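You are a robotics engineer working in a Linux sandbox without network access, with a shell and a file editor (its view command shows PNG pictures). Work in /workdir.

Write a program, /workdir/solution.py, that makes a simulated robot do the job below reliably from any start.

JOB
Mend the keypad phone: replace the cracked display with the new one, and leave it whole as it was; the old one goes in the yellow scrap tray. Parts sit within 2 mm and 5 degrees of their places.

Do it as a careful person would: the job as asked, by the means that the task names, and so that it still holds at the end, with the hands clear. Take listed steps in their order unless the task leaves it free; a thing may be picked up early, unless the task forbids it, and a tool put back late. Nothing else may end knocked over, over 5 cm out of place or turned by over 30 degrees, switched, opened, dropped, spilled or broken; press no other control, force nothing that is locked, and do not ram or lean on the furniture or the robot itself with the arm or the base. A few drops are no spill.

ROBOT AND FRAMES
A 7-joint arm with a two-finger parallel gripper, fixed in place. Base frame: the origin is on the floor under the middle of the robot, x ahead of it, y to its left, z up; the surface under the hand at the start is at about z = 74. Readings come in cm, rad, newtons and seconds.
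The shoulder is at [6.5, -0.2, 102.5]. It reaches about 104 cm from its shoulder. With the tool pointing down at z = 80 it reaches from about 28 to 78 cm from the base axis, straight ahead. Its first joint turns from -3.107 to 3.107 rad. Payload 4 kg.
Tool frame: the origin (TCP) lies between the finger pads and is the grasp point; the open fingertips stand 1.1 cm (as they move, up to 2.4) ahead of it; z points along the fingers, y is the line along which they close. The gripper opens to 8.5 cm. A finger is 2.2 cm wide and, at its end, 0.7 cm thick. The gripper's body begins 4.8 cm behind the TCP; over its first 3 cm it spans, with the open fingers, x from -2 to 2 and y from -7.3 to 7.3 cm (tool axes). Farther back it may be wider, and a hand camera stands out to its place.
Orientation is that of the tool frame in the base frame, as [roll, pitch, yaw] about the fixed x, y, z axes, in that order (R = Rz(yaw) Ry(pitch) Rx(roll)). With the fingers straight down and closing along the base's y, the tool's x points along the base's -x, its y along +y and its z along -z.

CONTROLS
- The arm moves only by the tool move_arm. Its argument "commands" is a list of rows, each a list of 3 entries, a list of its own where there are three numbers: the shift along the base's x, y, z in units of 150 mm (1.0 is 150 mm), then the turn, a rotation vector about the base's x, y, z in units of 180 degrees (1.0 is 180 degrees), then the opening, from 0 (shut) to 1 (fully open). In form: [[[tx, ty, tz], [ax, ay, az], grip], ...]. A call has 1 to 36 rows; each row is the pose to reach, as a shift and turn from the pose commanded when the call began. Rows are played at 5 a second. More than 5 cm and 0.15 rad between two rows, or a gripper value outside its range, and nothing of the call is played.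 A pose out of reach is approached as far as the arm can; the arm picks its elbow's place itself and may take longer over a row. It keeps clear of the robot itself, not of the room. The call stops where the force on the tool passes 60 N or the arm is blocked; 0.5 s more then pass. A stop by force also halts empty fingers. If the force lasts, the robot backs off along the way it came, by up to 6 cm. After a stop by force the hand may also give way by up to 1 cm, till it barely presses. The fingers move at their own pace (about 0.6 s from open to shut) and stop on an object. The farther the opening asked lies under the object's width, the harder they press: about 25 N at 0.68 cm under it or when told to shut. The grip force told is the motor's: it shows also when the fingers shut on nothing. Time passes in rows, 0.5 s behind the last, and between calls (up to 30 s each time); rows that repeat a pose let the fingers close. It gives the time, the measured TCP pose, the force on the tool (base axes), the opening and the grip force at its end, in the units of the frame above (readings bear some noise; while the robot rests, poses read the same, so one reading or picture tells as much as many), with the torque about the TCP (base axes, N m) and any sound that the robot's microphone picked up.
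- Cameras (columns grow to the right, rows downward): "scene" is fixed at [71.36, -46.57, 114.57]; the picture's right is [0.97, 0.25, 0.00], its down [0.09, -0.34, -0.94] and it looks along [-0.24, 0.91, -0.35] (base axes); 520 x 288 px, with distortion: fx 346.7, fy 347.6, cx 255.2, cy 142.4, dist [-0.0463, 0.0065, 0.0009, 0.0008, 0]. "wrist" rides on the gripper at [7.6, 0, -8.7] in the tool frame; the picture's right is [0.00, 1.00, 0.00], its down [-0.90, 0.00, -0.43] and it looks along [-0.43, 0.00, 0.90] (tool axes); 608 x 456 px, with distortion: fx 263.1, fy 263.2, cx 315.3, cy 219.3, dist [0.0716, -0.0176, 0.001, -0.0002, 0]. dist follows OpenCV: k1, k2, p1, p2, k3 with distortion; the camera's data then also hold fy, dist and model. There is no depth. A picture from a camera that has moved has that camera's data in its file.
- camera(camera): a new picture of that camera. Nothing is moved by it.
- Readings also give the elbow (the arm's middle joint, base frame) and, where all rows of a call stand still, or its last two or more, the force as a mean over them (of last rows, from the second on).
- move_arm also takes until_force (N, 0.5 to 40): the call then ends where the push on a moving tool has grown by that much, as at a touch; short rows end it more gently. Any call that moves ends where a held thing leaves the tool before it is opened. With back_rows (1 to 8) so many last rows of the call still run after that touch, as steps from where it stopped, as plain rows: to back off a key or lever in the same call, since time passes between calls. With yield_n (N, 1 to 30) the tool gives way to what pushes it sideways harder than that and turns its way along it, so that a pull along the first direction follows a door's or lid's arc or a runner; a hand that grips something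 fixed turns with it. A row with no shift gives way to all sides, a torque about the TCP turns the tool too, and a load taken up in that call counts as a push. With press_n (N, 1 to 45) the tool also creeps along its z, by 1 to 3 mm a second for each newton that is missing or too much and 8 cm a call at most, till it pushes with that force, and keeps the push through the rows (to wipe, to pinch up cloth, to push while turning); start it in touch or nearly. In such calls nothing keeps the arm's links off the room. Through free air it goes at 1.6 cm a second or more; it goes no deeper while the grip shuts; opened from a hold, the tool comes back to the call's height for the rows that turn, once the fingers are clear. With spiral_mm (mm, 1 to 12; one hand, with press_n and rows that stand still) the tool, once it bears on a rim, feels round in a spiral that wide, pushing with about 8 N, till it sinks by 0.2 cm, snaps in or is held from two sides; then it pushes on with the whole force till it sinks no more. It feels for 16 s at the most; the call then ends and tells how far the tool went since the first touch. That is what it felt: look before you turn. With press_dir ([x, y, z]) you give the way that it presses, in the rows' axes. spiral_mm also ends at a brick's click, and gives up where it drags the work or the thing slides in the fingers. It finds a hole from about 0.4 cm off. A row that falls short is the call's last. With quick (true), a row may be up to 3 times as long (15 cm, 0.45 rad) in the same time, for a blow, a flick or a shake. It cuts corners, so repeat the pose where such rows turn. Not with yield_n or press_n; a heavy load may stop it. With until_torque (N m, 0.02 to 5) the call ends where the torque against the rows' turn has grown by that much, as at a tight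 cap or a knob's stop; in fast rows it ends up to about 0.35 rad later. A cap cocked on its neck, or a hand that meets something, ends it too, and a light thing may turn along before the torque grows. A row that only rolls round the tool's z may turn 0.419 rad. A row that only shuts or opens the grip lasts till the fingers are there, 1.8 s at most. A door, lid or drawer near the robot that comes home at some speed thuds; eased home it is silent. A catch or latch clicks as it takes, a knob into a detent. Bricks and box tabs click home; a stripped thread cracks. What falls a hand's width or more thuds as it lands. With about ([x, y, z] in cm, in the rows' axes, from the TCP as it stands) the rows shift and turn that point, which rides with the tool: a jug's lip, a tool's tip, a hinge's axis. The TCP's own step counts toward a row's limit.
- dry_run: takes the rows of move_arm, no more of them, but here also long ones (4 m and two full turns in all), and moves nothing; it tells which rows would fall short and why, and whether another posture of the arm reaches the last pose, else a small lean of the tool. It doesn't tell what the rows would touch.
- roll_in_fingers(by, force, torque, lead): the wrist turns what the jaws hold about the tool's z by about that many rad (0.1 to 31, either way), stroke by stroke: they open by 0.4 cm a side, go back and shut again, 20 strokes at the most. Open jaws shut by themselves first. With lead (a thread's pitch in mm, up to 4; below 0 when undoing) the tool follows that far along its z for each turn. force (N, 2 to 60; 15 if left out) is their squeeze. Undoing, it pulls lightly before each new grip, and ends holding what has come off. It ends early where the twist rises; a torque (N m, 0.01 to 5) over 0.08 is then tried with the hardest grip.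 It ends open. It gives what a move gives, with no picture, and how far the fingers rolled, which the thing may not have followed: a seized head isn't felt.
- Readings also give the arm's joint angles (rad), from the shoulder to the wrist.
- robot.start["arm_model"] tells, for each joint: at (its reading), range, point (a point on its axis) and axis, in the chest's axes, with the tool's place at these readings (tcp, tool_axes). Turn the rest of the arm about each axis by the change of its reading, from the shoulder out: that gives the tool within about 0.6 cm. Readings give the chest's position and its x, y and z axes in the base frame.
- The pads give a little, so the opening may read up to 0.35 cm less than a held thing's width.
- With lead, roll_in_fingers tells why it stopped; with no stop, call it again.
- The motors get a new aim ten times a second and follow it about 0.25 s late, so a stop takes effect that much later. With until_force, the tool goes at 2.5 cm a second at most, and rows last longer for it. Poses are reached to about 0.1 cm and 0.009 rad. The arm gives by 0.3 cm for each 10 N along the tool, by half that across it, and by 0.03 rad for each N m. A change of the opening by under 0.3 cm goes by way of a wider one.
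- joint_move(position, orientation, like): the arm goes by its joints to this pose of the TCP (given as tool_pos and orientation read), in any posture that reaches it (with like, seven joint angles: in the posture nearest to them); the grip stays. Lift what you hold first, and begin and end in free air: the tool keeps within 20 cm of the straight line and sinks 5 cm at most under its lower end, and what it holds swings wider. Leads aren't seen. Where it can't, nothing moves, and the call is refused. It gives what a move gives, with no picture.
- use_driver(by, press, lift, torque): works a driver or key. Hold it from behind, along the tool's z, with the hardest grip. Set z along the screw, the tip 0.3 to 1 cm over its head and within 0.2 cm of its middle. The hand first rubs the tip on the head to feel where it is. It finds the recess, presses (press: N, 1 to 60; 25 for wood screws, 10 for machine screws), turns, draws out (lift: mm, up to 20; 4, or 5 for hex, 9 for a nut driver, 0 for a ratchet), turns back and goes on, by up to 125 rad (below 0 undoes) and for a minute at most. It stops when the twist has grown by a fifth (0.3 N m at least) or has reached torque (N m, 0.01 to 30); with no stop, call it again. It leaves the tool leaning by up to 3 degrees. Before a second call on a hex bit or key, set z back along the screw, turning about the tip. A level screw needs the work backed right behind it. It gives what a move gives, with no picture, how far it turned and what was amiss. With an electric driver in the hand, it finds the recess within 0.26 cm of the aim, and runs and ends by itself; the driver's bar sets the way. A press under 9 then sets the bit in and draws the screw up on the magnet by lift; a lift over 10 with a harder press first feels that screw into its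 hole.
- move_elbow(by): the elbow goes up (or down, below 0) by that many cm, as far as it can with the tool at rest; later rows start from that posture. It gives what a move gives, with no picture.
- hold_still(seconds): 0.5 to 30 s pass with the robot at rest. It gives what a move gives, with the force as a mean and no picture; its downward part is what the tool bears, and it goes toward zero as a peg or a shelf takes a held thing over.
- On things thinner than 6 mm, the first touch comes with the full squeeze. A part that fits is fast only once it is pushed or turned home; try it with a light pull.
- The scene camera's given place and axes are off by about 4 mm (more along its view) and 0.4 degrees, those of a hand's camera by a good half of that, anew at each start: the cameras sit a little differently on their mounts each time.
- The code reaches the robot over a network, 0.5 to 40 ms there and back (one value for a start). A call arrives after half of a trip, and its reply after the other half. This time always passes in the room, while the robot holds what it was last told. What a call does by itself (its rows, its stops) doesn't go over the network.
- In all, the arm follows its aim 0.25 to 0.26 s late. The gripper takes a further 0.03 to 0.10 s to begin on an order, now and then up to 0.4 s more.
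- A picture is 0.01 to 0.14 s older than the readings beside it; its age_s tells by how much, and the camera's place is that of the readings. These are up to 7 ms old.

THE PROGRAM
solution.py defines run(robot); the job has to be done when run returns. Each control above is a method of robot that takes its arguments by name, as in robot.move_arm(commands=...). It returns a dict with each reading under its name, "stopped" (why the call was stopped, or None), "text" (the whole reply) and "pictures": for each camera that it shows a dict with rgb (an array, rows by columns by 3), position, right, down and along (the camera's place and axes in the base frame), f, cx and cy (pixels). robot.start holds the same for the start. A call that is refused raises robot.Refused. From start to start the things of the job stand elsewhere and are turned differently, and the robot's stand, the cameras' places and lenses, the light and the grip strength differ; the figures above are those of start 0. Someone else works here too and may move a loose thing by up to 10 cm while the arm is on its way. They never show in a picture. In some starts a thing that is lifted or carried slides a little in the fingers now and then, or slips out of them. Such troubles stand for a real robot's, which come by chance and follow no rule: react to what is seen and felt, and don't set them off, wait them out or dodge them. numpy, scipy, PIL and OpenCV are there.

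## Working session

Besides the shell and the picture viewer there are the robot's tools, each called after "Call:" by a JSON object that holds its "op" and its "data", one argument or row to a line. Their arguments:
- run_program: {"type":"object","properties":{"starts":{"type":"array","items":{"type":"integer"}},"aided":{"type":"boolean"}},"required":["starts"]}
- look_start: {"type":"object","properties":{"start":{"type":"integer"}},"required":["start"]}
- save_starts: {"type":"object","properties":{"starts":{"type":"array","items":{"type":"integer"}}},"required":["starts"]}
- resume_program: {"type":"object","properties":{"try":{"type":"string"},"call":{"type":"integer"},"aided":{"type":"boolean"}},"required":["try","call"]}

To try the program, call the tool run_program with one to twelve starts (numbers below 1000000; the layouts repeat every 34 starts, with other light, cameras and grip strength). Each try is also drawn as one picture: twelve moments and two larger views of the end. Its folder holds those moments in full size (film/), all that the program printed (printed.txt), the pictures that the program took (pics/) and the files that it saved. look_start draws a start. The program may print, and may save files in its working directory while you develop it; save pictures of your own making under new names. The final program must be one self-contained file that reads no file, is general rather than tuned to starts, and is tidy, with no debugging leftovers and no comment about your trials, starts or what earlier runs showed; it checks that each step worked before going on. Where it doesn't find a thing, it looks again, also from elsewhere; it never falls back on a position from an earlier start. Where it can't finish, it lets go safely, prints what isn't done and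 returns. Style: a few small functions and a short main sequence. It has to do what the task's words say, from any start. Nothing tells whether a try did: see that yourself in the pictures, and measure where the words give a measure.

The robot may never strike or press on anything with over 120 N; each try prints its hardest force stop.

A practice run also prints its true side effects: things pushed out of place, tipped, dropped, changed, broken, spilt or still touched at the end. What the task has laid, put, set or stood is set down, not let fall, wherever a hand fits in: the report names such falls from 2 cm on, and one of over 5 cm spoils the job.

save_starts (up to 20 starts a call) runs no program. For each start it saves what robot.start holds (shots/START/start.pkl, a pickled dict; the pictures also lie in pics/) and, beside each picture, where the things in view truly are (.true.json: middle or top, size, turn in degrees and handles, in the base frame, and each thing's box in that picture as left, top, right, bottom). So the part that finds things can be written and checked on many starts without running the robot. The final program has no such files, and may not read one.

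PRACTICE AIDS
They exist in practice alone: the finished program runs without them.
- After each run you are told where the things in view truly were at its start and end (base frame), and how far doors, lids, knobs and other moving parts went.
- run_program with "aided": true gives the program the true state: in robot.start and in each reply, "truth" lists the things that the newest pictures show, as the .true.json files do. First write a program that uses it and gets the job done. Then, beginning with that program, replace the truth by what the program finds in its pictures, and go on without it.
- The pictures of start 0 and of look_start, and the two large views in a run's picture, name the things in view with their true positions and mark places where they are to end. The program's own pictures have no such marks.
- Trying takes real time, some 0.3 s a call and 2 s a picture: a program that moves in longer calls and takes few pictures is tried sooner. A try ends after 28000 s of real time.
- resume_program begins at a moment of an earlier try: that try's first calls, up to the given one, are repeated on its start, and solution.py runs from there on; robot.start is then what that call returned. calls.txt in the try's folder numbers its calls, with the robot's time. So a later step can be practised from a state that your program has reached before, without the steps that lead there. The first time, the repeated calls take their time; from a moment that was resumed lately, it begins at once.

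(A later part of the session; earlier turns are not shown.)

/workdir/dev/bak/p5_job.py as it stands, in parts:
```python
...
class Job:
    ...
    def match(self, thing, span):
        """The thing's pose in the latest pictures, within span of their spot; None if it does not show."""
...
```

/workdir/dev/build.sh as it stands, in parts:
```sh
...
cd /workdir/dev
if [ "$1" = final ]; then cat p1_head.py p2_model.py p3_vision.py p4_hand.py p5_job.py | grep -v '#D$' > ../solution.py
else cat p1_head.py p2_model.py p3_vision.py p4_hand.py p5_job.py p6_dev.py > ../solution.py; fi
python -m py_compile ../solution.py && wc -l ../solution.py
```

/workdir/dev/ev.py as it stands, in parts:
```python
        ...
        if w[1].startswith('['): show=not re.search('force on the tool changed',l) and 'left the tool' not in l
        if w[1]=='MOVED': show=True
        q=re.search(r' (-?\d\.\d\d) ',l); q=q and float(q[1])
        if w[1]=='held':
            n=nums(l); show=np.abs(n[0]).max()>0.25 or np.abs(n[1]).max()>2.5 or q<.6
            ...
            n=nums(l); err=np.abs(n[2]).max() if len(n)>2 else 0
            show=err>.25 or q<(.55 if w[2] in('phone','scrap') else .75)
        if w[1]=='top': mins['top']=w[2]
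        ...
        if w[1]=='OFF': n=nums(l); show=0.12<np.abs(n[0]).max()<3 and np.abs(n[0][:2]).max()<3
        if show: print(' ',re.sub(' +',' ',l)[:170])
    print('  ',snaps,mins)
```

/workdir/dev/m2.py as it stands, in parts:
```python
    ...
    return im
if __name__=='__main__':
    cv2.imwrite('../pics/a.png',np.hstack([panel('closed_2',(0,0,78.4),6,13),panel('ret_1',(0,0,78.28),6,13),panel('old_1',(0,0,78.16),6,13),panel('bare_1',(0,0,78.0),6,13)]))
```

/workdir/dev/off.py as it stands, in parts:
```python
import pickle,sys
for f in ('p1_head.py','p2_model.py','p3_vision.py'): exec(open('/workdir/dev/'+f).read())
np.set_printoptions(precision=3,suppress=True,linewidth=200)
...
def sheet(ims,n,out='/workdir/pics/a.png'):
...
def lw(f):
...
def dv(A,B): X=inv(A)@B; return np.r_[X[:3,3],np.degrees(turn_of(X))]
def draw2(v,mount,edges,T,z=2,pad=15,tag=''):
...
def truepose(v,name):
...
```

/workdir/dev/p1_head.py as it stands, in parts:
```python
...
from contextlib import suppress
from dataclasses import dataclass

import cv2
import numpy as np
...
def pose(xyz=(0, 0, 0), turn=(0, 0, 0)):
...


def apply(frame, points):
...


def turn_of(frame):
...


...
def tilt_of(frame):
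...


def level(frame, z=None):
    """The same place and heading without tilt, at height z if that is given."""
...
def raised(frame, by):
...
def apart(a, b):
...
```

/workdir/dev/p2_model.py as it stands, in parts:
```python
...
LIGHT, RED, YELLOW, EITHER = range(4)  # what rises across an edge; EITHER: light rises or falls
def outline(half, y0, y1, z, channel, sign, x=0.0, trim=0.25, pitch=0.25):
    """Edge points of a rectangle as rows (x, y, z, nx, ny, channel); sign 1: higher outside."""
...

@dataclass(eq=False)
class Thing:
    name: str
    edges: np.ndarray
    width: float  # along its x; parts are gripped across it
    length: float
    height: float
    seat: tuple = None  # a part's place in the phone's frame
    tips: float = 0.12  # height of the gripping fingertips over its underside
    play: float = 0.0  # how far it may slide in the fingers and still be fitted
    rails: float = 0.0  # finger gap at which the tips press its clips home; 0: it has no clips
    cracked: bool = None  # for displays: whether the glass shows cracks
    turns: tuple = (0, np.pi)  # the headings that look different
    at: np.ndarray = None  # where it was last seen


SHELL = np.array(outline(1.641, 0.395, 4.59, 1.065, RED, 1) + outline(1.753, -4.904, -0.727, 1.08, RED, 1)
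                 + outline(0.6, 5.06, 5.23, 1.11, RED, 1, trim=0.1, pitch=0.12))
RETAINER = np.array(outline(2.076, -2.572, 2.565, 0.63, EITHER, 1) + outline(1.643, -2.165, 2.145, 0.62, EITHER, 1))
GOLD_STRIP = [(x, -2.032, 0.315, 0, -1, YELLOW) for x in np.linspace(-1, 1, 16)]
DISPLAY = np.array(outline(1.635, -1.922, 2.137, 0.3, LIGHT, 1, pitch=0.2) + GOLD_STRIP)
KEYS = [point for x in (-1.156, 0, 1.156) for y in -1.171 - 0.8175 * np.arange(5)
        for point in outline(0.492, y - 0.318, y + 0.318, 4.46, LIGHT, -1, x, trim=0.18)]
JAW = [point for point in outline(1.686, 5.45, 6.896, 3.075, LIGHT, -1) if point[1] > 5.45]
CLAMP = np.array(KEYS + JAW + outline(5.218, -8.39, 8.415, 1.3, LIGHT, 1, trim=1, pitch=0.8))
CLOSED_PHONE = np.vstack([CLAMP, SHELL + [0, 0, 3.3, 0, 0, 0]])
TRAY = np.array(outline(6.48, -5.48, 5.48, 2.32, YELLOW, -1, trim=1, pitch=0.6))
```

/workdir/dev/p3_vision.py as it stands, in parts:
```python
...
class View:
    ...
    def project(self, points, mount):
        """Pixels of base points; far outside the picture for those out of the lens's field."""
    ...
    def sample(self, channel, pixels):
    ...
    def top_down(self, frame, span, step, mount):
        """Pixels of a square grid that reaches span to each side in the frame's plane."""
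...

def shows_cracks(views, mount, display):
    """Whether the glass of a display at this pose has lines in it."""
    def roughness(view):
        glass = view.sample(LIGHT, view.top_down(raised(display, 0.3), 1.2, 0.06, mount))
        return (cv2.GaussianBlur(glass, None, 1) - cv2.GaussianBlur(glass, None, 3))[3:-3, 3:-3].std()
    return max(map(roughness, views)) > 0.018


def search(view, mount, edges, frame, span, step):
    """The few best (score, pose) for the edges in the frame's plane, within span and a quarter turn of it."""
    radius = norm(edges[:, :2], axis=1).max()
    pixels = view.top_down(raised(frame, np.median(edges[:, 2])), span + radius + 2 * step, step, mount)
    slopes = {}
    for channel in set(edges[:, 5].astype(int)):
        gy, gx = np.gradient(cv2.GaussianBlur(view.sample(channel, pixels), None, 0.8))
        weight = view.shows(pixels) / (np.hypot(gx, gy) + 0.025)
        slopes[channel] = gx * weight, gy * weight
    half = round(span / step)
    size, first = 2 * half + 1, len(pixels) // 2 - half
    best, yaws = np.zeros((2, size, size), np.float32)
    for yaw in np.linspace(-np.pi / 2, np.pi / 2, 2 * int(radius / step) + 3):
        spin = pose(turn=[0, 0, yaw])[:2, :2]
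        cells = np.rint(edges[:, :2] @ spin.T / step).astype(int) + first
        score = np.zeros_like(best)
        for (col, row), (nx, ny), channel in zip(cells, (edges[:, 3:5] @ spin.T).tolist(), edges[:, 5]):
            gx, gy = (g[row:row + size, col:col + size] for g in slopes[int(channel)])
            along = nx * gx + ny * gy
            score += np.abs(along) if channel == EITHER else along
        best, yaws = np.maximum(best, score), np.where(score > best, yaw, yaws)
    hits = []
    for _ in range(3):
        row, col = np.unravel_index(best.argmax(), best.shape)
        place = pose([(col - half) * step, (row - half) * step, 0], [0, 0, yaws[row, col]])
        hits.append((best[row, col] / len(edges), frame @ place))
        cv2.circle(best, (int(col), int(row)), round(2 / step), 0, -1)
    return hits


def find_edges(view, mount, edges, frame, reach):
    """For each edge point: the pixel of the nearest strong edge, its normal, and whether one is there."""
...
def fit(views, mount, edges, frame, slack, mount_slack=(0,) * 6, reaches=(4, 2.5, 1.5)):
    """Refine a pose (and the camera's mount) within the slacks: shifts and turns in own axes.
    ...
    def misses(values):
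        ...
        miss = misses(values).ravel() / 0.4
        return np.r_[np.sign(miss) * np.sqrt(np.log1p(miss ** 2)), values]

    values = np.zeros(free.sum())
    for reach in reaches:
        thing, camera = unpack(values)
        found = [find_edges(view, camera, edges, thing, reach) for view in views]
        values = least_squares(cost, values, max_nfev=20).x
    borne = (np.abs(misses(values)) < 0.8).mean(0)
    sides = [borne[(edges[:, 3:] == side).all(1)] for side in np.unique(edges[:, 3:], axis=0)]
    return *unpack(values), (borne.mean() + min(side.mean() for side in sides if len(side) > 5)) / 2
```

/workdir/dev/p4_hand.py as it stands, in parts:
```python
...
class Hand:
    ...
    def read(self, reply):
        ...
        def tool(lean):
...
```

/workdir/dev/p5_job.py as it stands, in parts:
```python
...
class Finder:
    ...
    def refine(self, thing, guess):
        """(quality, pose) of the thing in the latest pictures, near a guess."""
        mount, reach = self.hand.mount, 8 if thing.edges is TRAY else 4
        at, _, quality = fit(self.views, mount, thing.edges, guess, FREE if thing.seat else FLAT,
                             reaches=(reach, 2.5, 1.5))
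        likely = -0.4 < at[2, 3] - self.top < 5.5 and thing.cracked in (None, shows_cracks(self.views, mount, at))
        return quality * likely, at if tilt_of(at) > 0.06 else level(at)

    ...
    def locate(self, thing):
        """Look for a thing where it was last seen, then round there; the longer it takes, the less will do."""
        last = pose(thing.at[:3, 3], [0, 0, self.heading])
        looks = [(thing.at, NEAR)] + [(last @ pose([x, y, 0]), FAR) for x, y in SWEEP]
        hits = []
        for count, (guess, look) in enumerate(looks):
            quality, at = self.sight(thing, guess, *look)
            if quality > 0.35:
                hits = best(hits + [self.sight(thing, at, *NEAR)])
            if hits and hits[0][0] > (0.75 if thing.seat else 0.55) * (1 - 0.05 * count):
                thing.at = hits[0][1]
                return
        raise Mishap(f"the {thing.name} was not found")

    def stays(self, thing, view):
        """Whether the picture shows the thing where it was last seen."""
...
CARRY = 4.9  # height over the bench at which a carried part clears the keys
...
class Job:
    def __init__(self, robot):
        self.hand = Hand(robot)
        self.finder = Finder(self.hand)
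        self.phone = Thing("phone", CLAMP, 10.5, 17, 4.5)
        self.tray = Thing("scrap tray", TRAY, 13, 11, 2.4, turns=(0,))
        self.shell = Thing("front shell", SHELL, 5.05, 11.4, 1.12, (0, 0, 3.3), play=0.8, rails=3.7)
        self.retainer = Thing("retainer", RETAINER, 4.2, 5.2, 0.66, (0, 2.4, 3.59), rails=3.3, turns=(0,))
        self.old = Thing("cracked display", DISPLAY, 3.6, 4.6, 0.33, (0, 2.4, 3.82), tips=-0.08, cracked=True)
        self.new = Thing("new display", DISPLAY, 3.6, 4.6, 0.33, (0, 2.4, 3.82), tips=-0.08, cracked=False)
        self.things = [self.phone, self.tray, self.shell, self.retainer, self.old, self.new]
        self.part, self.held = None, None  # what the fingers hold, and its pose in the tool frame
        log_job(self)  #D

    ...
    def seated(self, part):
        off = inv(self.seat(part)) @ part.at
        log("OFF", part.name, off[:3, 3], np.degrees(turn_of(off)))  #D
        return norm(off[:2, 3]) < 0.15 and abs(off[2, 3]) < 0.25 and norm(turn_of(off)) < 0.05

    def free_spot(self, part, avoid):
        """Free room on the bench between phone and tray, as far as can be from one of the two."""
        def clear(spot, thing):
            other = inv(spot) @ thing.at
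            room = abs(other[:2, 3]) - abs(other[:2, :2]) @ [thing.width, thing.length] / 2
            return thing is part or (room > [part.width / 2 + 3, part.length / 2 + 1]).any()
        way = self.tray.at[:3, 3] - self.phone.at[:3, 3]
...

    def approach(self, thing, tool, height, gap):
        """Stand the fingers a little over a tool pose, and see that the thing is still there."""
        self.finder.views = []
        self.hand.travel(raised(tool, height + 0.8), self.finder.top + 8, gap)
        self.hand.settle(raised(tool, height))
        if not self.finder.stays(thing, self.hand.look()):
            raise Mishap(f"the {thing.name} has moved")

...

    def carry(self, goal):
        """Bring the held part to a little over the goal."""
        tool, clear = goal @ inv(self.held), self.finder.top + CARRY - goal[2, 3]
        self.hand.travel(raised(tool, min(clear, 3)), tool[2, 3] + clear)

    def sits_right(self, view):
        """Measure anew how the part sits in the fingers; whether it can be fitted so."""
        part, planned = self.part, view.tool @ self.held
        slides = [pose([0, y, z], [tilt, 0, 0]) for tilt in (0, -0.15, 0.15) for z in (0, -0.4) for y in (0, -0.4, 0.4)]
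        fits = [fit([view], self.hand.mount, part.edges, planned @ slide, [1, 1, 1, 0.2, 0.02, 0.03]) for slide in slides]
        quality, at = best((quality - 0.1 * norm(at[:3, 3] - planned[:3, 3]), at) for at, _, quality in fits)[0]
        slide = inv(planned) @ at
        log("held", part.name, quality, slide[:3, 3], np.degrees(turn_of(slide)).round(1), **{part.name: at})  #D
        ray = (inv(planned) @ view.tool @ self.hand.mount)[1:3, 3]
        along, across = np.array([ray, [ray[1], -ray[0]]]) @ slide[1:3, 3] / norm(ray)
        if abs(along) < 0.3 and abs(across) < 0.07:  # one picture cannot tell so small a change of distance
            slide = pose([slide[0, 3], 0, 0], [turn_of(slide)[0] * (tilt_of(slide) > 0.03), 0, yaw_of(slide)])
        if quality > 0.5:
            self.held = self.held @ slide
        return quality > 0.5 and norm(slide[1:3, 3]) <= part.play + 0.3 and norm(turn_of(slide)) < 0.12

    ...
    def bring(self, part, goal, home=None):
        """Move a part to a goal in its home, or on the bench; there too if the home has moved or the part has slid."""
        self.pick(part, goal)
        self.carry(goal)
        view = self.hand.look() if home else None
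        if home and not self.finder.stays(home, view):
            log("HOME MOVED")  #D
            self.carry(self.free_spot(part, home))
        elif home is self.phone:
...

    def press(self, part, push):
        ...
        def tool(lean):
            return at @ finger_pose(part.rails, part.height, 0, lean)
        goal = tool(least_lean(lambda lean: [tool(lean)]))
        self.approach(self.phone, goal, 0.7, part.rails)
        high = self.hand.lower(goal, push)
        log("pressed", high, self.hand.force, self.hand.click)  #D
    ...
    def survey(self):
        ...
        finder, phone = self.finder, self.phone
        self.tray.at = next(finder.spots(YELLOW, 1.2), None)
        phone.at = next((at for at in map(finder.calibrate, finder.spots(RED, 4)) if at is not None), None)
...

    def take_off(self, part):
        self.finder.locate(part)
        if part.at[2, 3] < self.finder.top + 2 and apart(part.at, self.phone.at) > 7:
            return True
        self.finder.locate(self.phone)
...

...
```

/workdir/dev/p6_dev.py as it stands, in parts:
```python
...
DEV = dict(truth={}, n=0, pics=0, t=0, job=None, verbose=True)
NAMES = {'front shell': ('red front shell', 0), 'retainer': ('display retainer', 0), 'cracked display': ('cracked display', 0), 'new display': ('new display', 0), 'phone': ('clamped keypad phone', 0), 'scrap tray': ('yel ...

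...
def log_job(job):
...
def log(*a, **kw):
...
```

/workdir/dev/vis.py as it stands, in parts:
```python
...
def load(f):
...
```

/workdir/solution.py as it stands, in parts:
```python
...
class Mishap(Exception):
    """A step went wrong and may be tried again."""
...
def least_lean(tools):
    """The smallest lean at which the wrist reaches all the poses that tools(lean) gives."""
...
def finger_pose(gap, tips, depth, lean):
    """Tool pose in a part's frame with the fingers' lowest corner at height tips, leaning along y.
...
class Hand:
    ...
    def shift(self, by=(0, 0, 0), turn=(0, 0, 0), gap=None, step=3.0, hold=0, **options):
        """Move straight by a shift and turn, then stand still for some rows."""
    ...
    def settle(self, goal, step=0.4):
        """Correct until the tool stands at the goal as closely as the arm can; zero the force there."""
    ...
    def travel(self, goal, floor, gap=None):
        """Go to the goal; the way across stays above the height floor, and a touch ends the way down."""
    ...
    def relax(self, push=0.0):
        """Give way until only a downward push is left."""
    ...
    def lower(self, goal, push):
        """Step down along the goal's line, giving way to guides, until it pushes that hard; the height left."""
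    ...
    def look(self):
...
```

```bash
cd /workdir; awk '$1>=160 && $1<=163 || $1>=183 && $1<=186' runs/015_start15/moves.txt | cut -c1-110; grep "^#17[0-9]" runs/015_start15/log.txt | cut -c1-140; echo; awk '$1>=126 && $1<=128' runs/015_start13/moves.txt | cut -c1-110; echo; awk '$1>=234 && $1<=237 || $1>=267 && $1<=271' runs/015_start17/moves.txt | cut -c1-110; echo; awk '$1>=298 && $1<=309' runs/015_start28/moves.txt | cut -c1-130; grep -A6 "#29[0-9] held" runs/015_start28/log.txt | cut -c1-170; echo; grep -B4 -A3 "#185 OFF" runs/015_start21/log.txt | cut -c1-170; grep "#1[67][0-9] \(held\|low\|grip\|sight\)" runs/015_start21/log.txt | cut -c1-170
cd dev; python - <<'E'
from off import *
import glob
def near(d,k):
    fs=glob.glob('../runs/%s/v*.pkl'%d); return lw(min(fs,key=lambda f:abs(int(f[-7:-4])-k)))
L=[('015_start15',177),('015_start15',184),('015_start13',157),('015_start11',228),('015_start11',231),('015_start11',291),('015_start11',294),('015_start28',131)]
ims=[cv2.resize(np.ascontiguousarray(near(d,k).rgb[110:350,170:460,::-1]),None,fx=1.25,fy=1.25) for d,k in L]
sheet(ims,4)
E
```

```text
160 201.9 [-16.42   3.7    2.35] [ -0.   -0.1 -22.6] F [ 0.6 -0.3  0.2] gap 3.58 [20.72 63.74 78.63] 
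161 202.8 [-16.41   3.8    4.92] [ -0.   -0.1 -22.6] F [-0.2 -0.7 -0.8] gap 3.58 [20.8 63.8 81.2] 
162 204.4 [-6.32  3.09  4.64] [ 0.4 -0.  -9.8] F [ 2.6  1.5 -0.8] gap 0.0 [27.41 56.14 81.  ] ['stopped in row
163 205.9 [-6.75  2.94  4.66] [ 0.2  0.3 -9.5] F [ 0.2  0.2 -0.6] gap 0.99 [27.01 56.33 81.04] 
183 223.3 [-7.97  3.22  5.72] [ -0.3   0.1 -11.5] F [0.4 1.1 0.3] gap 4.63 [26.35 57.4  81.86] 
184 225.6 [-8.    3.05  1.51] [ -0.3   0.1 -11.4] F [-0.6 -0.4 -0.3] gap 4.63 [26.21 57.3  77.65] 
185 226.7 [-7.99  3.11  1.41] [  0.2  -0.1 -11.4] F [-0.1 -1.1  1.5] gap 4.63 [26.24 57.33 77.55] ["stopped in
186 228.2 [-7.99  3.11  1.59] [  0.2  -0.1 -11.4] F [-0.2 -0.2  0. ] gap 5.62 [26.24 57.33 77.54] 
#170 sight phone 17 1 0.71 rel [ 0.01 -0.    0.  ] [0. 0. 0.] ERR [ 0.01  0.13 -0.02] yaw -0.1 tilt 0
#170 sight phone 17 1 0.71 rel [ 0.01 -0.    0.  ] [0. 0. 0.] ERR [ 0.01  0.13 -0.02] yaw -0.1 tilt 0
#176 sight new display 17 13 1.00 rel [-7.95  3.15  0.  ] [  0.    0.  -11.5] ERR [-0.03  0.04 -0.02] yaw -0.5 tilt 0

126 155.1 [-0.    2.36  4.86] [-0.1  0.1  0.1] F [-0.5  0.1 -0.3] gap 3.61 [34.92 47.65 81.13] 
127 157.7 [24.73  0.83  4.74] [-0.1  0.1  0. ] F [ 1.3 -0.3 -0.4] gap 0.0 [51.39 29.13 81.09] ['stopped in row
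128 159.2 [24.36  0.9   4.71] [-0.1  0.1  0.2] F [-0.2 -0.  -0.2] gap 1.02 [51.17 29.44 81.08] 

234 297.9 [18.93  1.06  0.19] [-0.3  0.1  0. ] F [-0.   0.   0.2] gap 4.14 [54.48 40.45 76.4 ] 
235 299.7 [18.97  1.09  1.27] [-0.3  0.1  0. ] F [ 1.   0.2 -0.1] gap 4.14 [54.53 40.44 77.48] 
236 301.2 [18.96  1.05  4.96] [-0.1  0.1  0. ] F [-1.3  1.4 -0.4] gap 0.0 [54.49 40.41 81.31] ['stopped in row
237 302.8 [18.96  1.05  4.95] [-0.1  0.1  0. ] F [-0.2 -0.1 -0.2] gap 1.03 [54.49 40.41 81.32] 
267 336.7 [18.87  1.    1.25] [ -0.2   0.4 -23. ] F [-0.3  0.9 -0.7] gap 4.17 [54.38 40.42 77.45] 
268 337.8 [18.83  0.91  5.03] [ -0.    0.3 -23. ] F [ 0.6  0.5 -1.2] gap 4.17 [54.28 40.38 81.23] 
269 339.8 [0.15 2.44 4.81] [ 0.   0.  -0.3] F [-0.1  0.2 -0.1] gap 0.01 [42.14 54.67 81.16] 
270 340.5 [0.09 2.42 4.82] [ 0.   0.2 -0.3] F [ 0.   0.1 -0.1] gap 0.01 [42.09 54.7  81.17] ['stopped in row 1
271 342.0 [0.09 2.42 4.8 ] [ 0.   0.2 -0.3] F [-0.1  0.1 -0.2] gap 0.99 [42.09 54.7  81.17] 

298 377.9 [-0.04  0.04  4.34] [ 0.2 -0.1  0.1] F [ 0.1 -0.  -0.4] gap 5.04 [47.38 46.04 80.41] 
299 379.0 [-0.04  0.03  4.21] [ 0.2 -0.1  0.1] F [-0.2  0.3  0.2] gap 5.04 [47.37 46.04 80.28] 
300 380.2 [-0.03  0.06  4.1 ] [ 0.2 -0.1  0.1] F [-0.4  0.2 -0.2] gap 5.04 [47.4  46.05 80.17] 
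301 381.3 [-0.02  0.08  4.07] [ 0.2 -0.1  0.1] F [-0.4  0.2  1. ] gap 5.04 [47.42 46.06 80.14] 
302 382.5 [-0.    0.06  3.97] [ 0.2 -0.1  0.1] F [-0.2 -0.3  3.3] gap 5.04 [47.42 46.03 80.04] ['heard: snap']
303 383.6 [-0.    0.06  3.97] [ 0.2 -0.1  0.1] F [-0.  -0.7  4. ] gap 5.04 [47.42 46.03 80.04] 
304 384.8 [-0.    0.06  3.97] [ 0.2 -0.1  0.1] F [ 0.  -1.1  4.3] gap 5.04 [47.42 46.03 80.04] 
305 385.9 [-0.    0.06  3.97] [ 0.2 -0.1  0.1] F [ 0.1 -1.7  7.2] gap 5.04 [47.42 46.03 80.04] 
306 387.2 [-0.    0.06  3.97] [ 0.2 -0.1  0.1] F [-1.   0.   5.3] gap 5.04 [47.42 46.03 80.04] 
307 388.6 [-0.    0.07  3.97] [ 0.3 -0.1  0.1] F [-0.8  0.6  3.9] gap 5.04 [47.42 46.03 80.04] 
308 389.9 [-0.    0.07  3.97] [ 0.3 -0.1  0.1] F [-1.4  2.   2.6] gap 5.04 [47.42 46.03 80.04] 
309 391.3 [-0.    0.06  3.97] [ 0.2 -0.1  0.1] F [-0.9  0.9  1. ] gap 5.04 [47.42 46.03 80.04] 
#296 held front shell 0.77 [ 0.06 -0.06  0.01] [ 0.3 -0.4 -0. ] rel [ 0.04 -0.15  5.  ] [ 0.4 -0.5 -0.3] ERR [-0.03  0.04 -0.02] yaw -0.4 tilt 0
   #302 ['heard: snap']
#305 lowered 0.54 [-1.15 -1.27  7.24] snap [ 0.04 -0.01 -0.54]
#317 sight phone 17 1 0.79 rel [-0.01 -0.04  0.  ] [0.  0.  0.1] ERR [-0.01  0.08 -0.02] yaw 0.0 tilt 0
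#317 sight phone 17 1 0.79 rel [-0.01 -0.04  0.  ] [0.  0.  0.1] ERR [-0.01  0.08 -0.02] yaw 0.0 tilt 0
#317 sight front shell 17 1 0.91 rel [-0.02 -0.    3.31] [0.  0.  0.1] ERR [-0.03 -0.06 -0.01] yaw 0.1 tilt 0
#317 sight front shell 17 1 0.91 rel [-0.02 -0.    3.31] [0.  0.  0.1] ERR [-0.03 -0.06 -0.01] yaw 0.1 tilt 0

#185 sight phone 17 1 0.71 rel [-0.04  0.02  0.  ] [0.  0.  0.4] ERR [-0.05  0.09 -0.02] yaw 0.4 tilt 0
#185 sight phone 17 1 0.71 rel [-0.04  0.02  0.  ] [0.  0.  0.4] ERR [-0.05  0.09 -0.02] yaw 0.4 tilt 0
#185 sight new display 17 1 1.00 rel [-0.02  2.6   3.94] [ 0.   0.  -0.1] ERR [-0.02  0.07  0.11] yaw 0.3 tilt 2
#185 sight new display 17 1 1.00 rel [-0.02  2.6   3.94] [ 0.   0.  -0.1] ERR [-0.02  0.07  0.11] yaw 0.3 tilt 2
#185 OFF new display [-0.02  0.2   0.12] [ 0.    0.   -0.07]
#185 OFF new display [-0.02  0.2   0.12] [ 0.    0.   -0.07]
#185 pick new display lean 0.10
#191 stays new display 0.41 rel [-0.02  2.65  3.94] [ 0.   0.  -0.1] ERR [-0.02  0.13  0.11] yaw 0.4 tilt 2
#194 gripped 3.61 [ 0.37  0.2  -0.06] [-0.    0.03  0.09]
#160 gripped 3.60 [0.25 0.   1.08] [-0.01 -0.01  0.05]
#165 held new display 1.00 [-0.01 -0.02  0.01] [ 0.1 -2.   0.1] rel [0.03 2.36 5.02] [ 0.2 -2.3  0.5] ERR [0.02 0.02 0.09] yaw -0.5 tilt 3
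#172 lowered 0.10 [0.02 0.1  3.45] None [ 0.04 -0.05 -0.1 ]
```

View /workdir/pics/a.png

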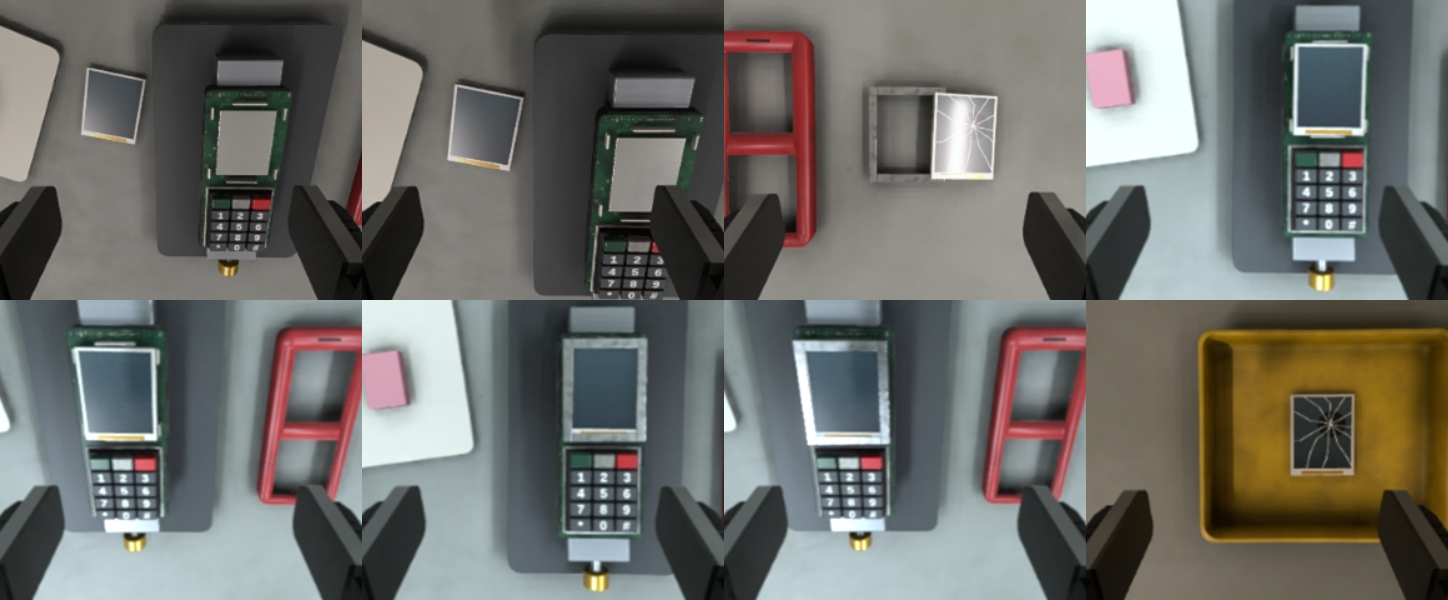

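```bash
cd /workdir/dev; python - <<'E'
from off import *
L=[('015_start11',228,231,DISPLAY,'new display'),('015_start11',291,294,RETAINER,'display retainer'),('015_start28',131,134,DISPLAY,'cracked display'),('015_start16',184,187,DISPLAY,'new display'),('015_start16',271,274,RETAINER,'display retainer')]
ims=[]
for d,a,b,E,n in L:
    vs=[lw('../runs/%s/v%03d.pkl'%(d,k)) for k in (a,b)]
    P,_,q=fit(vs,vs[0].mount,E,truepose(vs[1],n),[1,1,1,.2,.2,.2]); print(q)
    ims+=[draw2(v,v.mount,E,P,z=3,pad=8) for v in vs]
sheet(ims,5)
E
```

```text
0.70625
0.7039746543778802
0.703125
0.7272321428571429
0.6839861751152074
```

View /workdir/pics/a.png

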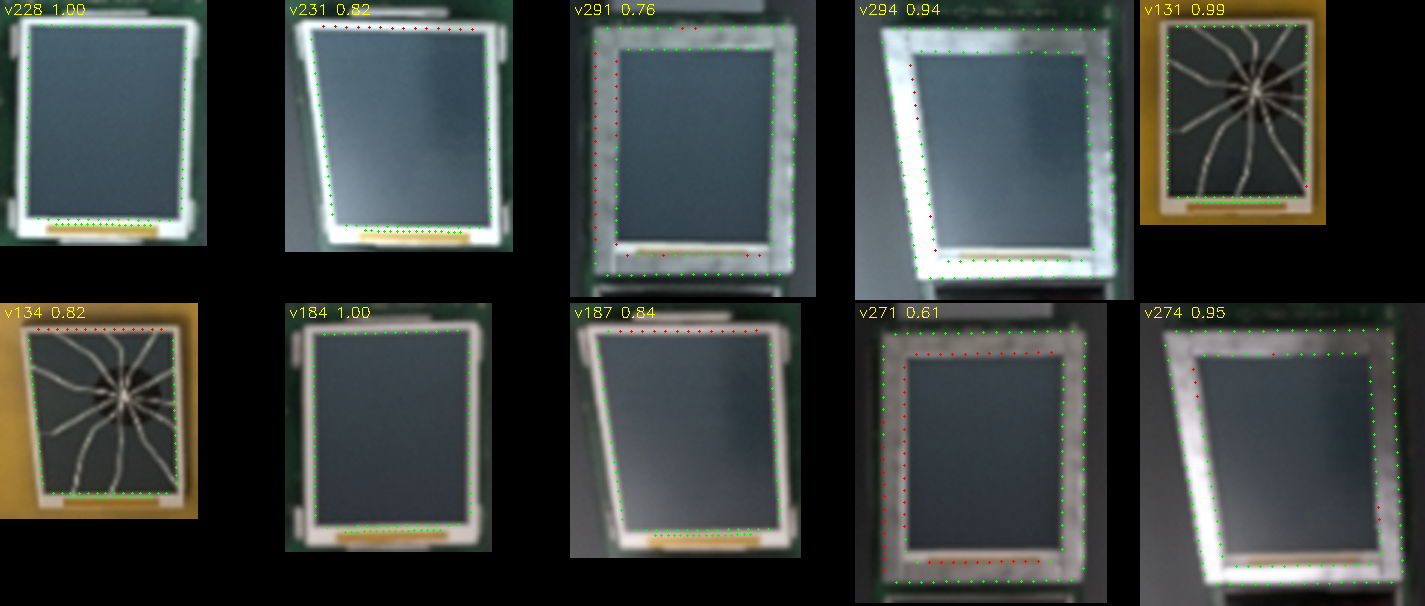

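```bash
cd /workdir/dev; cat > m21.py <<'E'
from off import *
import glob,re
from multiprocessing import Pool
N={'front shell':(SHELL,'red front shell',None),'retainer':(RETAINER,'display retainer',None),'cracked display':(DISPLAY,'cracked display',True),'new display':(DISPLAY,'new display',False)}
def qual(vs,mount,E,P,tol):
    ms=[]
    for v in vs:
        uv=v.project(apply(P,E[:,:3]),mount); px,n,seen=find_edges(v,mount,E,P,2); ms.append(seen&(abs(((px-uv)*n).sum(1))<tol))
    b=np.mean(ms,0); sides=[b[(E[:,3:]==s).all(1)] for s in np.unique(E[:,3:],axis=0)]
    return (b.mean()+min(s.mean() for s in sides if len(s)>5))/2
def work(d):
    L=open(d+'/log.txt').read().split('\n'); ids=[int(f[-7:-4]) for f in sorted(glob.glob(d+'/v*.pkl'))]; out=[]; seen=set(); dd=[]
    for l in L:
        m=re.match(r'#(\d+) sight (.*) (17|27) \d+ ',l)
        if not m or int(m[1]) not in ids or int(m[1]) in seen: continue
        k=ids.index(int(m[1])); seen.add(int(m[1])); vs=[lw(d+'/v%03d.pkl'%i) for i in ids[k-1:k+1]]; v=vs[1]
        spot=(vs[0].tool[:3,3]+v.tool[:3,3])/2
        for n,(E,tn,cr) in N.items():
            tp=truepose(v,tn) if tn in v.truth else None
            if tp is not None and m[3]=='17' and m[2] in(n,'phone') and norm(tp[:2,3]-spot[:2])<6 and v.truth[tn]['tilt']<2:
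                P,_,q=fit(vs,v.mount,E,tp,[1,1,1,.2,.2,.2])
                if q>.55 and apart(P,tp)<.2:
                    out.append((n,'T',[qual(vs,v.mount,E,P,t) for t in(.8,1.2,1.6)]))
                    A=[fit([w],v.mount,E,P,[1,1,0,0,0,.1])[0] for w in vs]; dd.append(dv(A[1],A[0])[:2])
            if k%3: continue
            hits=[h for z in (.2,1.3,2.6,3.9) for flip in ((0,) if n=='retainer' else (0,np.pi)) for h in search(v,v.mount,E,pose([*spot[:2],74+z],[0,0,-np.pi/4+flip]),10,.15)]
            hits.sort(key=lambda h:-h[0]); bf=np.zeros(3)
            for sc,g in hits[:8]:
                P,_,q=fit(vs,v.mount,E,g,[1,1,1,.2,.2,.2])
                if (tp is None or apart(P,tp)>1.5) and -.4<P[2,3]-74<5.5 and cr in (None,shows_cracks(vs,v.mount,P)):
                    qq=np.array([qual(vs,v.mount,E,P,t) for t in(.8,1.2,1.6)])
                    if qq[1]>bf[1]: bf=qq; where=dv(v.phone,P)[:3].round(1)
            out.append((n,'F'+m[3],bf))
            if bf[1]>.72: print(d[-7:],v.name,m[3],n,bf.round(2),where)
    print(d[-7:],np.mean(dd,0),np.std(dd,0))
    return out
if __name__=='__main__':
    R={}
    for o in Pool(4).map(work,sorted(glob.glob('../runs/015*'))):
        for n,k,q in o: R.setdefault((n,k),[]).append(q)
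    for k in sorted(R): print(k,len(R[k]),*np.percentile(R[k],[0,10,50] if k[1]=='T' else [50,90,100],axis=0).T.round(2))
E
nproc; OMP_NUM_THREADS=1 timeout 560 python m21.py
```

```text
2
start12 v044 17 retainer [0.65 0.76 0.78] [ 0.3 -3.1  3.5]
start12 [-0.008  0.009] [0.014 0.014]
start16 v222 17 retainer [0.58 0.74 0.89] [-0.  -3.   2.6]
start16 [-0.002  0.013] [0.019 0.015]
start22 v121 17 retainer [0.61 0.73 0.81] [0.2 2.4 4.1]
start22 [-0.006  0.021] [0.017 0.022]
start13 v045 17 retainer [0.59 0.79 0.83] [-0.1 -3.4  2.7]
start13 v072 17 retainer [0.67 0.73 0.79] [11.5 -0.7  2.7]
start13 v113 17 retainer [0.52 0.74 0.83] [-0.2  2.1  2.6]
start13 [-0.014  0.026] [0.01  0.017]
start15 v043 17 retainer [0.63 0.78 0.82] [-0.1 -3.5  2.6]
start15 v106 17 retainer [0.6  0.76 0.79] [-0.2  2.1  2.6]
start15 v176 17 retainer [0.47 0.72 0.84] [-7.8  3.4 -0. ]
start15 [-0.01   0.006] [0.018 0.012]
start21 v044 17 retainer [0.61 0.79 0.85] [-0.1 -3.5  2.6]
start21 v110 17 retainer [0.62 0.79 0.83] [0.  2.1 2.5]
start21 v139 17 retainer [0.57 0.74 0.83] [10.1 -0.9  2.5]
start21 [-0.004  0.012] [0.014 0.012]
start11 v170 27 retainer [0.61 0.83 0.84] [-12.4   3.4   0.8]
start11 v237 27 retainer [0.75 0.8  0.84] [ 0.  -2.6  3.5]
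start11 [-0.006  0.012] [0.016 0.013]
start19 v045 17 retainer [0.55 0.76 0.85] [ 0.3 -2.5  4. ]
start19 v248 27 retainer [0.7  0.76 0.77] [ 0.1 -3.4  2.8]
start19 [-0.005  0.004] [0.012 0.016]
start28 v209 17 retainer [0.69 0.74 0.76] [11.7 -2.4  1. ]
start28 [-0.011  0.024] [0.016 0.021]
start10 v048 17 retainer [0.74 0.83 0.83] [-0.1 -3.4  2.8]
start10 v148 17 retainer [0.64 0.76 0.85] [10.  -1.3  2.6]
start10 v334 17 retainer [0.56 0.72 0.8 ] [ 0.3 -2.5  4. ]
start10 [-0.015  0.011] [0.014 0.009]
start17 v167 17 retainer [0.55 0.76 0.87] [-14.2   1.8   0.5]
start17 v347 17 retainer [0.65 0.74 0.77] [ 9.9 -0.9  2.6]
start17 [-0.006  0.019] [0.02  0.016]
_start9 [-0.008  0.011] [0.009 0.012]
('cracked display', 'F17') 86 [0.33 0.54 0.64] [0.44 0.58 0.67] [0.48 0.61 0.72]
('cracked display', 'F27') 8 [0.25 0.4  0.45] [0.27 0.51 0.52] [0.29 0.53 0.57]
('cracked display', 'T') 14 [0.97 0.97 0.98] [0.98 0.99 1.  ] [1. 1. 1.]
('front shell', 'F17') 86 [0.42 0.49 0.53] [0.46 0.51 0.56] [0.46 0.52 0.58]
('front shell', 'F27') 8 [0.32 0.46 0.46] [0.34 0.46 0.47] [0.34 0.46 0.47]
('front shell', 'T') 46 [0.9  0.91 0.95] [0.92 0.94 0.99] [0.94 0.95 0.99]
('new display', 'F17') 86 [0.   0.27 0.4 ] [0.   0.29 0.53] [0.   0.33 0.6 ]
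('new display', 'F27') 8 [0. 0. 0.] [0. 0. 0.] [0. 0. 0.]
('new display', 'T') 66 [0.58 0.69 0.98] [0.63 0.71 1.  ] [0.65 0.83 1.  ]
('retainer', 'F17') 86 [0.53 0.62 0.74] [0.66 0.76 0.83] [0.75 0.83 0.89]
('retainer', 'F27') 8 [0.61 0.72 0.75] [0.69 0.81 0.83] [0.82 0.85 0.87]
('retainer', 'T') 71 [0.5  0.7  0.87] [0.58 0.85 0.95] [0.66 0.92 0.98]
```

```bash
cd /workdir/dev; cat > m22.py <<'E'
from off import *
import glob,re,pickle
from multiprocessing import Pool
E=RETAINER; tn='display retainer'
def work(d):
    L=open(d+'/log.txt').read().split('\n'); ids=[int(f[-7:-4]) for f in sorted(glob.glob(d+'/v*.pkl'))]; out=[]; seen=set()
    for l in L:
        m=re.match(r'#(\d+) sight (.*) (17|27) \d+ ',l)
        if not m or int(m[1]) not in ids or int(m[1]) in seen: continue
        k=ids.index(int(m[1])); seen.add(int(m[1])); fs=[d+'/v%03d.pkl'%i for i in ids[k-1:k+1]]; vs=[lw(f) for f in fs]; v=vs[1]
        spot=(vs[0].tool[:3,3]+v.tool[:3,3])/2
        tp=truepose(v,tn) if tn in v.truth else None
        if tp is not None and m[2]=='retainer' and v.truth[tn]['tilt']<2:
            P,_,q=fit(vs,v.mount,E,tp,[1,1,1,.2,.2,.2])
            if apart(P,tp)<.2: out.append((fs,P,True,m[3]))
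        if k%2: continue
        hits=[h for z in (.2,1.3,2.6,3.9) for h in search(v,v.mount,E,pose([*spot[:2],74+z],[0,0,-np.pi/4]),10,.15)]
        hits.sort(key=lambda h:-h[0])
        for sc,g in hits[:6]:
            P,_,q=fit(vs,v.mount,E,g,[1,1,1,.2,.2,.2])
            if (tp is None or apart(P,tp)>1.5) and -.4<P[2,3]-74<5.5 and q>.48: out.append((fs,P,False,m[3]))
    return out
if __name__=='__main__':
    R=sum(Pool(2).map(work,sorted(glob.glob('../runs/015*'))),[]); pickle.dump(R,open('ret.pkl','wb')); print(len(R))
E
OMP_NUM_THREADS=1 timeout 560 python m22.py
cat > m23.py <<'E'
from off import *
import pickle
R=pickle.load(open('ret.pkl','rb')); F={True:[],False:[]}
BAND=np.array(outline(1.86,-2.37,2.36,.63,0,1,pitch=.1,trim=0))[:,:3]
for fs,P,t,dist in R:
    vs=[lw(f) for f in fs]; f=[]
    for v in vs:
        px=v.project(apply(P,BAND),v.mount)[None]
        l,r,y=[v.sample(c,px)[0] for c in (LIGHT,RED,YELLOW)]
        nb=np.abs(l[8:]-l[:-8])
        f.append([np.mean(np.hypot(r,y))/l.mean(), l.std()/l.mean(), nb.mean()/l.mean(), l.mean()/np.median(v.maps[0]), np.percentile(np.hypot(r,y)/(l+.05),85)])
    F[t].append(np.r_[np.min(f,0),dv(vs[0].phone,P)[:3],int(dist)])
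for t in F:
    A=np.array(F[t]); print(t,len(A)); print(np.percentile(A[:,:5],[0,5,50,95,100],axis=0))
A=np.array(F[False]); T=np.array(F[True])
ok=(A[:,0]<T[:,0].max()*1.4)&(A[:,1]<T[:,1].max()*1.3); print(ok.sum()); print(A[ok][:25].round(2))
E
python m23.py
```

```text
157
True 50
[[0.01  0.049 0.028 0.911 0.019]
 [0.011 0.061 0.037 0.972 0.02 ]
 [0.031 0.123 0.052 1.177 0.04 ]
 [0.076 0.169 0.066 1.336 0.089]
 [0.081 0.174 0.07  1.447 0.098]]
False 107
[[0.024 0.097 0.045 0.317 0.052]
 [0.056 0.178 0.056 0.384 0.064]
 [0.254 0.291 0.135 0.617 0.411]
 [0.892 0.585 0.32  0.968 1.052]
 [1.047 0.662 0.37  1.059 1.145]]
2
[[ 0.02  0.22  0.13  0.98  0.05 20.61  1.86  2.49 17.  ]
 [ 0.05  0.19  0.12  0.8   0.06 21.5   1.47  3.78 27.  ]]
```

```bash
cd /workdir/dev; python - <<'E'
s=open('p2_model.py').read()
a=s.index('@dataclass'); b=s.index('SHELL = ')
s=s[:a]+'''@dataclass(eq=False)
class Thing:
    name: str
    edges: np.ndarray
    blocks: tuple  # its bulk, as boxes (middle x, middle y, width, length, height); the first is its outline
    turns: tuple = (0, np.pi)  # the headings at which it looks different
    test: Callable = None  # tells it from things with like edges
    seat: tuple = None  # a part's place in the phone's frame
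    grips: tuple = ()  # as (middle x, middle y, turn, width); a part is fitted with the first
    tips: float = 0.12  # height of the gripping fingertips over its underside
    play: float = 0.3  # how far it may slide in the fingers and still be fitted
    rails: float = 0.0  # finger gap at which the tips press its clips home; 0: it has no clips
    at: np.ndarray = None  # where it was last seen

    def __post_init__(self):
        self.size, self.height = np.array(self.blocks[0][2:4]), max(block[4] for block in self.blocks)

    def depth(self, points):
        """How far under its top the deepest of the points lies."""
        own = apply(inv(self.at), points)
        return max(((height - own[:, 2]) * (abs(own[:, :2] - [x, y]) < [width / 2, length / 2]).all(1)).max()
                   for x, y, width, length, height in self.blocks)


def grips(width, length, aside):
    """Grips across a part's width and, with the hand turned either way, across its length."""
    return ([(0, y, 0, width) for y in (0, -aside, aside)]
            + [(x, 0, turn, length) for x in (0, -0.7, 0.7) for turn in (np.pi / 2, -np.pi / 2)])


'''+s[b:]
s=s.rstrip('\n')+'''
RETAINER_RIM = np.array(outline(1.86, -2.37, 2.36, 0.63, LIGHT, 1, trim=0, pitch=0.1))[:, :3]

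CLAMP_BLOCKS = (0, 0, 10.5, 16.9, 1.3), (0, -1.5, 5, 17, 3.5), (0, -2.8, 3.7, 4.3, 4.5)
TRAY_BLOCKS = ((0, 0, 13, 11, 0.4), *((x, 0, 0.4, 11, 2.4) for x in (-6.3, 6.3)),
               *((0, y, 13, 0.4, 2.4) for y in (-5.3, 5.3)))
SHELL_GRIPS = [(0, y, 0, 5.05) for y in (0, -2.5, 2.5)] + [(0, -0.17, turn, 1.12) for turn in (np.pi / 2, -np.pi / 2)]


'''
open('p2_model.py','w').write(s)

s=open('p1_head.py').read()
s=s.replace("from dataclasses import dataclass\n","from dataclasses import dataclass\nfrom typing import Callable\n")
open('p1_head.py','w').write(s)

s=open('p3_vision.py').read()
a=s.index('def shows_cracks'); b=s.index('def search')
s=s[:a]+'''def cracked(views, mount, at):
    """Whether the glass of a display at this pose has lines in it."""
    def roughness(view):
        glass = view.sample(LIGHT, view.top_down(raised(at, 0.3), 1.2, 0.06, mount))
        return (cv2.GaussianBlur(glass, None, 1) - cv2.GaussianBlur(glass, None, 3))[3:-3, 3:-3].std()
    return max(map(roughness, views)) > 0.018


def whole(views, mount, at):
    return not cracked(views, mount, at)


def bare_metal(views, mount, at):
    """Whether the rim of a retainer at this pose is of an even grey."""
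    def unevenness(view):
        pixels = view.project(apply(at, RETAINER_RIM), mount)[None]
        light, red, yellow = (view.sample(channel, pixels) for channel in (LIGHT, RED, YELLOW))
        return np.sqrt(light.var() + np.mean(red ** 2 + yellow ** 2)) / (light.mean() + 0.01)
    return min(map(unevenness, views)) < 0.24


'''+s[b:]
s=s.replace("np.abs(misses(values)) < 0.8","np.abs(misses(values)) < 1.0")
open('p3_vision.py','w').write(s)

s=open('p5_job.py').read()
s=s.replace("likely = -0.4 < at[2, 3] - self.top < 5.5 and thing.cracked in (None, shows_cracks(self.views, mount, at))",
"likely = -0.4 < at[2, 3] - self.top < 5.5 and (not thing.test or thing.test(self.views, mount, at))")
s=s.replace("hits[0][0] > (0.75 if thing.seat else 0.55) * (1 - 0.05 * count)","hits[0][0] > 0.63 - 0.03 * count")
a=s.index('        self.phone = Thing('); b=s.index('        self.things =')
s=s[:a]+'''        self.phone = Thing("phone", CLAMP, CLAMP_BLOCKS)
        self.tray = Thing("scrap tray", TRAY, TRAY_BLOCKS, turns=(0,))
        self.shell = Thing("front shell", SHELL, [(0, 0, 5.05, 11.4, 1.12)], seat=(0, 0, 3.3),
                           grips=SHELL_GRIPS, play=1.0, rails=3.7)
        self.retainer = Thing("retainer", RETAINER, [(0, 0, 4.2, 5.15, 0.66)], turns=(0,), test=bare_metal,
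                              seat=(0, 2.4, 3.59), grips=grips(4.2, 5.15, 1.3), rails=3.3)
        self.old, self.new = (Thing(name, DISPLAY, [(0, 0, 3.6, 4.6, 0.33)], test=test, seat=(0, 2.4, 3.82),
                                    grips=grips(3.6, 4.6, 1.2), tips=-0.08)
                              for name, test in (("cracked display", cracked), ("new display", whole)))
'''+s[b:]
s=s.replace('''        log_job(self)''','''        self.tried = []  # the grips that have failed since the last good one
        log_job(self)''')
s=s.replace("abs(other[:2, :2]) @ [thing.width, thing.length] / 2","abs(other[:2, :2]) @ thing.size / 2")
s=s.replace("(room > [part.width / 2 + 3, part.length / 2 + 1]).any()","(room > part.size / 2 + [3, 1]).any()")
s=s.replace('''        log("OFF", part.name, off[:3, 3], np.degrees(turn_of(off)))  #D\n''','')
s=s.replace('''        self.finder.locate(part)
        if self.seated(part) and (not''','''        self.finder.locate(part)
        off = inv(self.seat(part)) @ part.at; log("OFF", part.name, off[:3, 3], np.degrees(turn_of(off)))  #D
        if self.seated(part) and (not''')
a=s.index('    def approach('); b=s.index('    def carry(')
s=s[:a]+'''    def approach(self, thing, at, tool, height, gap):
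        """Stand the fingers a little over a tool pose in the frame at, and see that the thing is still there."""
        self.finder.views = []
        self.hand.travel(at @ raised(tool, height + 0.8), self.finder.top + 8, gap)
        self.hand.settle(at @ raised(tool, height))
        if not self.finder.stays(thing, self.hand.look()):
            raise Mishap(f"the {thing.name} has moved")

    def choose_grip(self, part):
        """The part's first grip that has not failed and for which other things leave the fingers room."""
        def hindrance(grip):
            x, y, turn, width = grip
            tips = [(side * (width / 2 + u), v, part.tips) for side in (-1, 1) for u in (0.1, 0.6, 1.3)
                    for v in (-1.2, 0, 1.2)]
            tips = apply(part.at @ pose([x, y, 0], [0, 0, turn]), np.array(tips))
            depth = max(0.2, *(thing.depth(tips) for thing in self.things if thing is not part))
            return depth + 0.3 * self.tried.count(grip)
        return part.grips[0] if self.seated(part) else min(part.grips, key=hindrance)

    def pick(self, part, goal):
        """Grip the part so that it can be brought to the goal, and lift it; whether it is fit to be put in."""
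        hand, at, grip = self.hand, part.at, self.choose_grip(part)
        x, y, turn, width = grip
        if self.seated(part):
            at = level(at, self.seat(part)[2, 3])
        elif at[2, 3] < self.finder.top + 0.2 and tilt_of(at) < 0.01:
            at = level(at, self.finder.top)

        def tool(lean):
            return pose([x, y, 0], [0, 0, turn]) @ finger_pose(width, part.tips, part.height - part.tips, lean)
        lean = least_lean(lambda lean: [raised(frame @ tool(lean), z) for frame in (at, goal) for z in (0, 4)])
        log("pick", part.name, "lean", lean, "grip", part.grips.index(grip))  #D
        self.tried.append(grip)
        self.approach(part, at, tool(lean), part.height + 0.3, width + 1)
        hand.settle(at @ tool(lean), step=0.15)
        hand.shift(gap=0, hold=5)
        if abs(hand.gap - width) > 0.3:
            raise Mishap(f"the fingers missed the {part.name}")
        hand.relax()
        self.part, self.held, self.tried = part, inv(hand.tool) @ at, []
        log("gripped", hand.gap, hand.force, (inv(at) @ hand.tool @ inv(tool(lean)))[:3, 3])  #D
        hand.shift([0, 0, 1.2], step=0.2)
        hand.click = None
        return grip == part.grips[0]

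'''+s[b:]
s=s.replace("norm(slide[1:3, 3]) <= part.play + 0.3","norm(slide[1:3, 3]) < part.play")
s=s.replace('''        self.pick(part, goal)
        self.carry(goal)
''','''        if not self.pick(part, goal) and home is self.phone:
            goal, home = self.free_spot(part, self.tray), None
        inject(self, goal)  #D
        self.carry(goal)
''')
s=s.replace('''            return at @ finger_pose(part.rails, part.height, 0, lean)
        goal = tool(least_lean(lambda lean: [tool(lean)]))
        self.approach(self.phone, goal, 0.7, part.rails)
        high = self.hand.lower(goal, push)''','''            return finger_pose(part.rails, part.height, 0, lean)
        lean = least_lean(lambda lean: [at @ tool(lean)])
        self.approach(self.phone, at, tool(lean), 0.7, part.rails)
        high = self.hand.lower(at @ tool(lean), push)''')
s=s.replace('''        self.tray.at = next(finder''','''        self.tray.at = next(finder''')
open('p5_job.py','w').write(s)

s=open('p6_dev.py').read()
s+='''

INJECT = 0.0
RNG = np.random.default_rng()


def inject(job, goal):
    part, hand = job.part, job.hand
    key = part.name, goal[2, 3] > 77
    if RNG.random() > INJECT or DEV.setdefault('inj', []).count(key) >= 1:
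        return
    DEV['inj'].append(key)
    a, b = hand.tool @ job.held, goal
    xs = [(inv(job.phone.at) @ f)[0, 3] for f in (a, b)]
    share = RNG.random()
    if RNG.random() < 0.6 and abs(xs[1] - xs[0]) > 5:
        x = RNG.uniform(0.5, 9.5) * np.sign(xs[0] + xs[1])
        share = float(np.clip((x - xs[0]) / (xs[1] - xs[0]), 0, 1))
    mid = pose(share * (b[:3, 3] - a[:3, 3])) @ a @ pose(turn=share * turn_of(inv(a) @ b))
    mid[2, 3] = job.finder.top + CARRY
    tool = mid @ inv(job.held)
    hand.travel(tool, tool[2, 3])
    try:
        hand.shift(gap=hand.gap + 1.5, hold=6)
    except Mishap:
        pass
    hand.look()
    t = DEV['truth'].get(NAMES[part.name][0])
    rel = inv(job.phone.at) @ pose(t['centre'])
    log("INJECT", part.name, (inv(job.phone.at) @ mid)[:2, 3].round(1), '->', rel[:3, 3].round(1), 'yaw', t['yaw'] + 45, 'tilt', t['tilt'])
    job.part.at = level(hand.tool @ job.held)
    job.part = None
    raise Mishap("injected")
'''
open('p6_dev.py','w').write(s)
s=open('build.sh').read()
s=s.replace("p6_dev.py > ../solution.py; fi","p6_dev.py | sed \"s/^INJECT = 0.0/INJECT = ${1:-0.0}/\" > ../solution.py; fi")
open('build.sh','w').write(s)
s=open('ev.py').read()
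s=s.replace("show=err>.25 or q<(.55 if w[2] in('phone','scrap') else .75)","show=(err>.25 and q>.45 and l.endswith('tilt 0')) or (err<.25 and q<.63)")
s=s.replace("if w[1]=='MOVED': show=True","if w[1]=='MOVED': show=True\n        if w[1]=='pick': show=not l.endswith('grip 0')\n        if 'injected' in l: show=False")
s=s.replace("re.sub(' +',' ',l)[:170]","re.sub('; the comm.*|the hand was stopped in |by as much as was asked','',re.sub(' +',' ',l))[:150]")
open('ev.py','w').write(s)
E
bash build.sh 0.7; cat > m24.py <<'E'
from off import *
import pickle
R=pickle.load(open('ret.pkl','rb')); import collections
print(collections.Counter((t,bool(bare_metal([lw(f) for f in fs],lw(fs[0]).mount,P))) for fs,P,t,d in R))
E
python m24.py
```

```text
892 ../solution.py
Counter({(False, False): 105, (True, True): 50, (False, True): 2})
```

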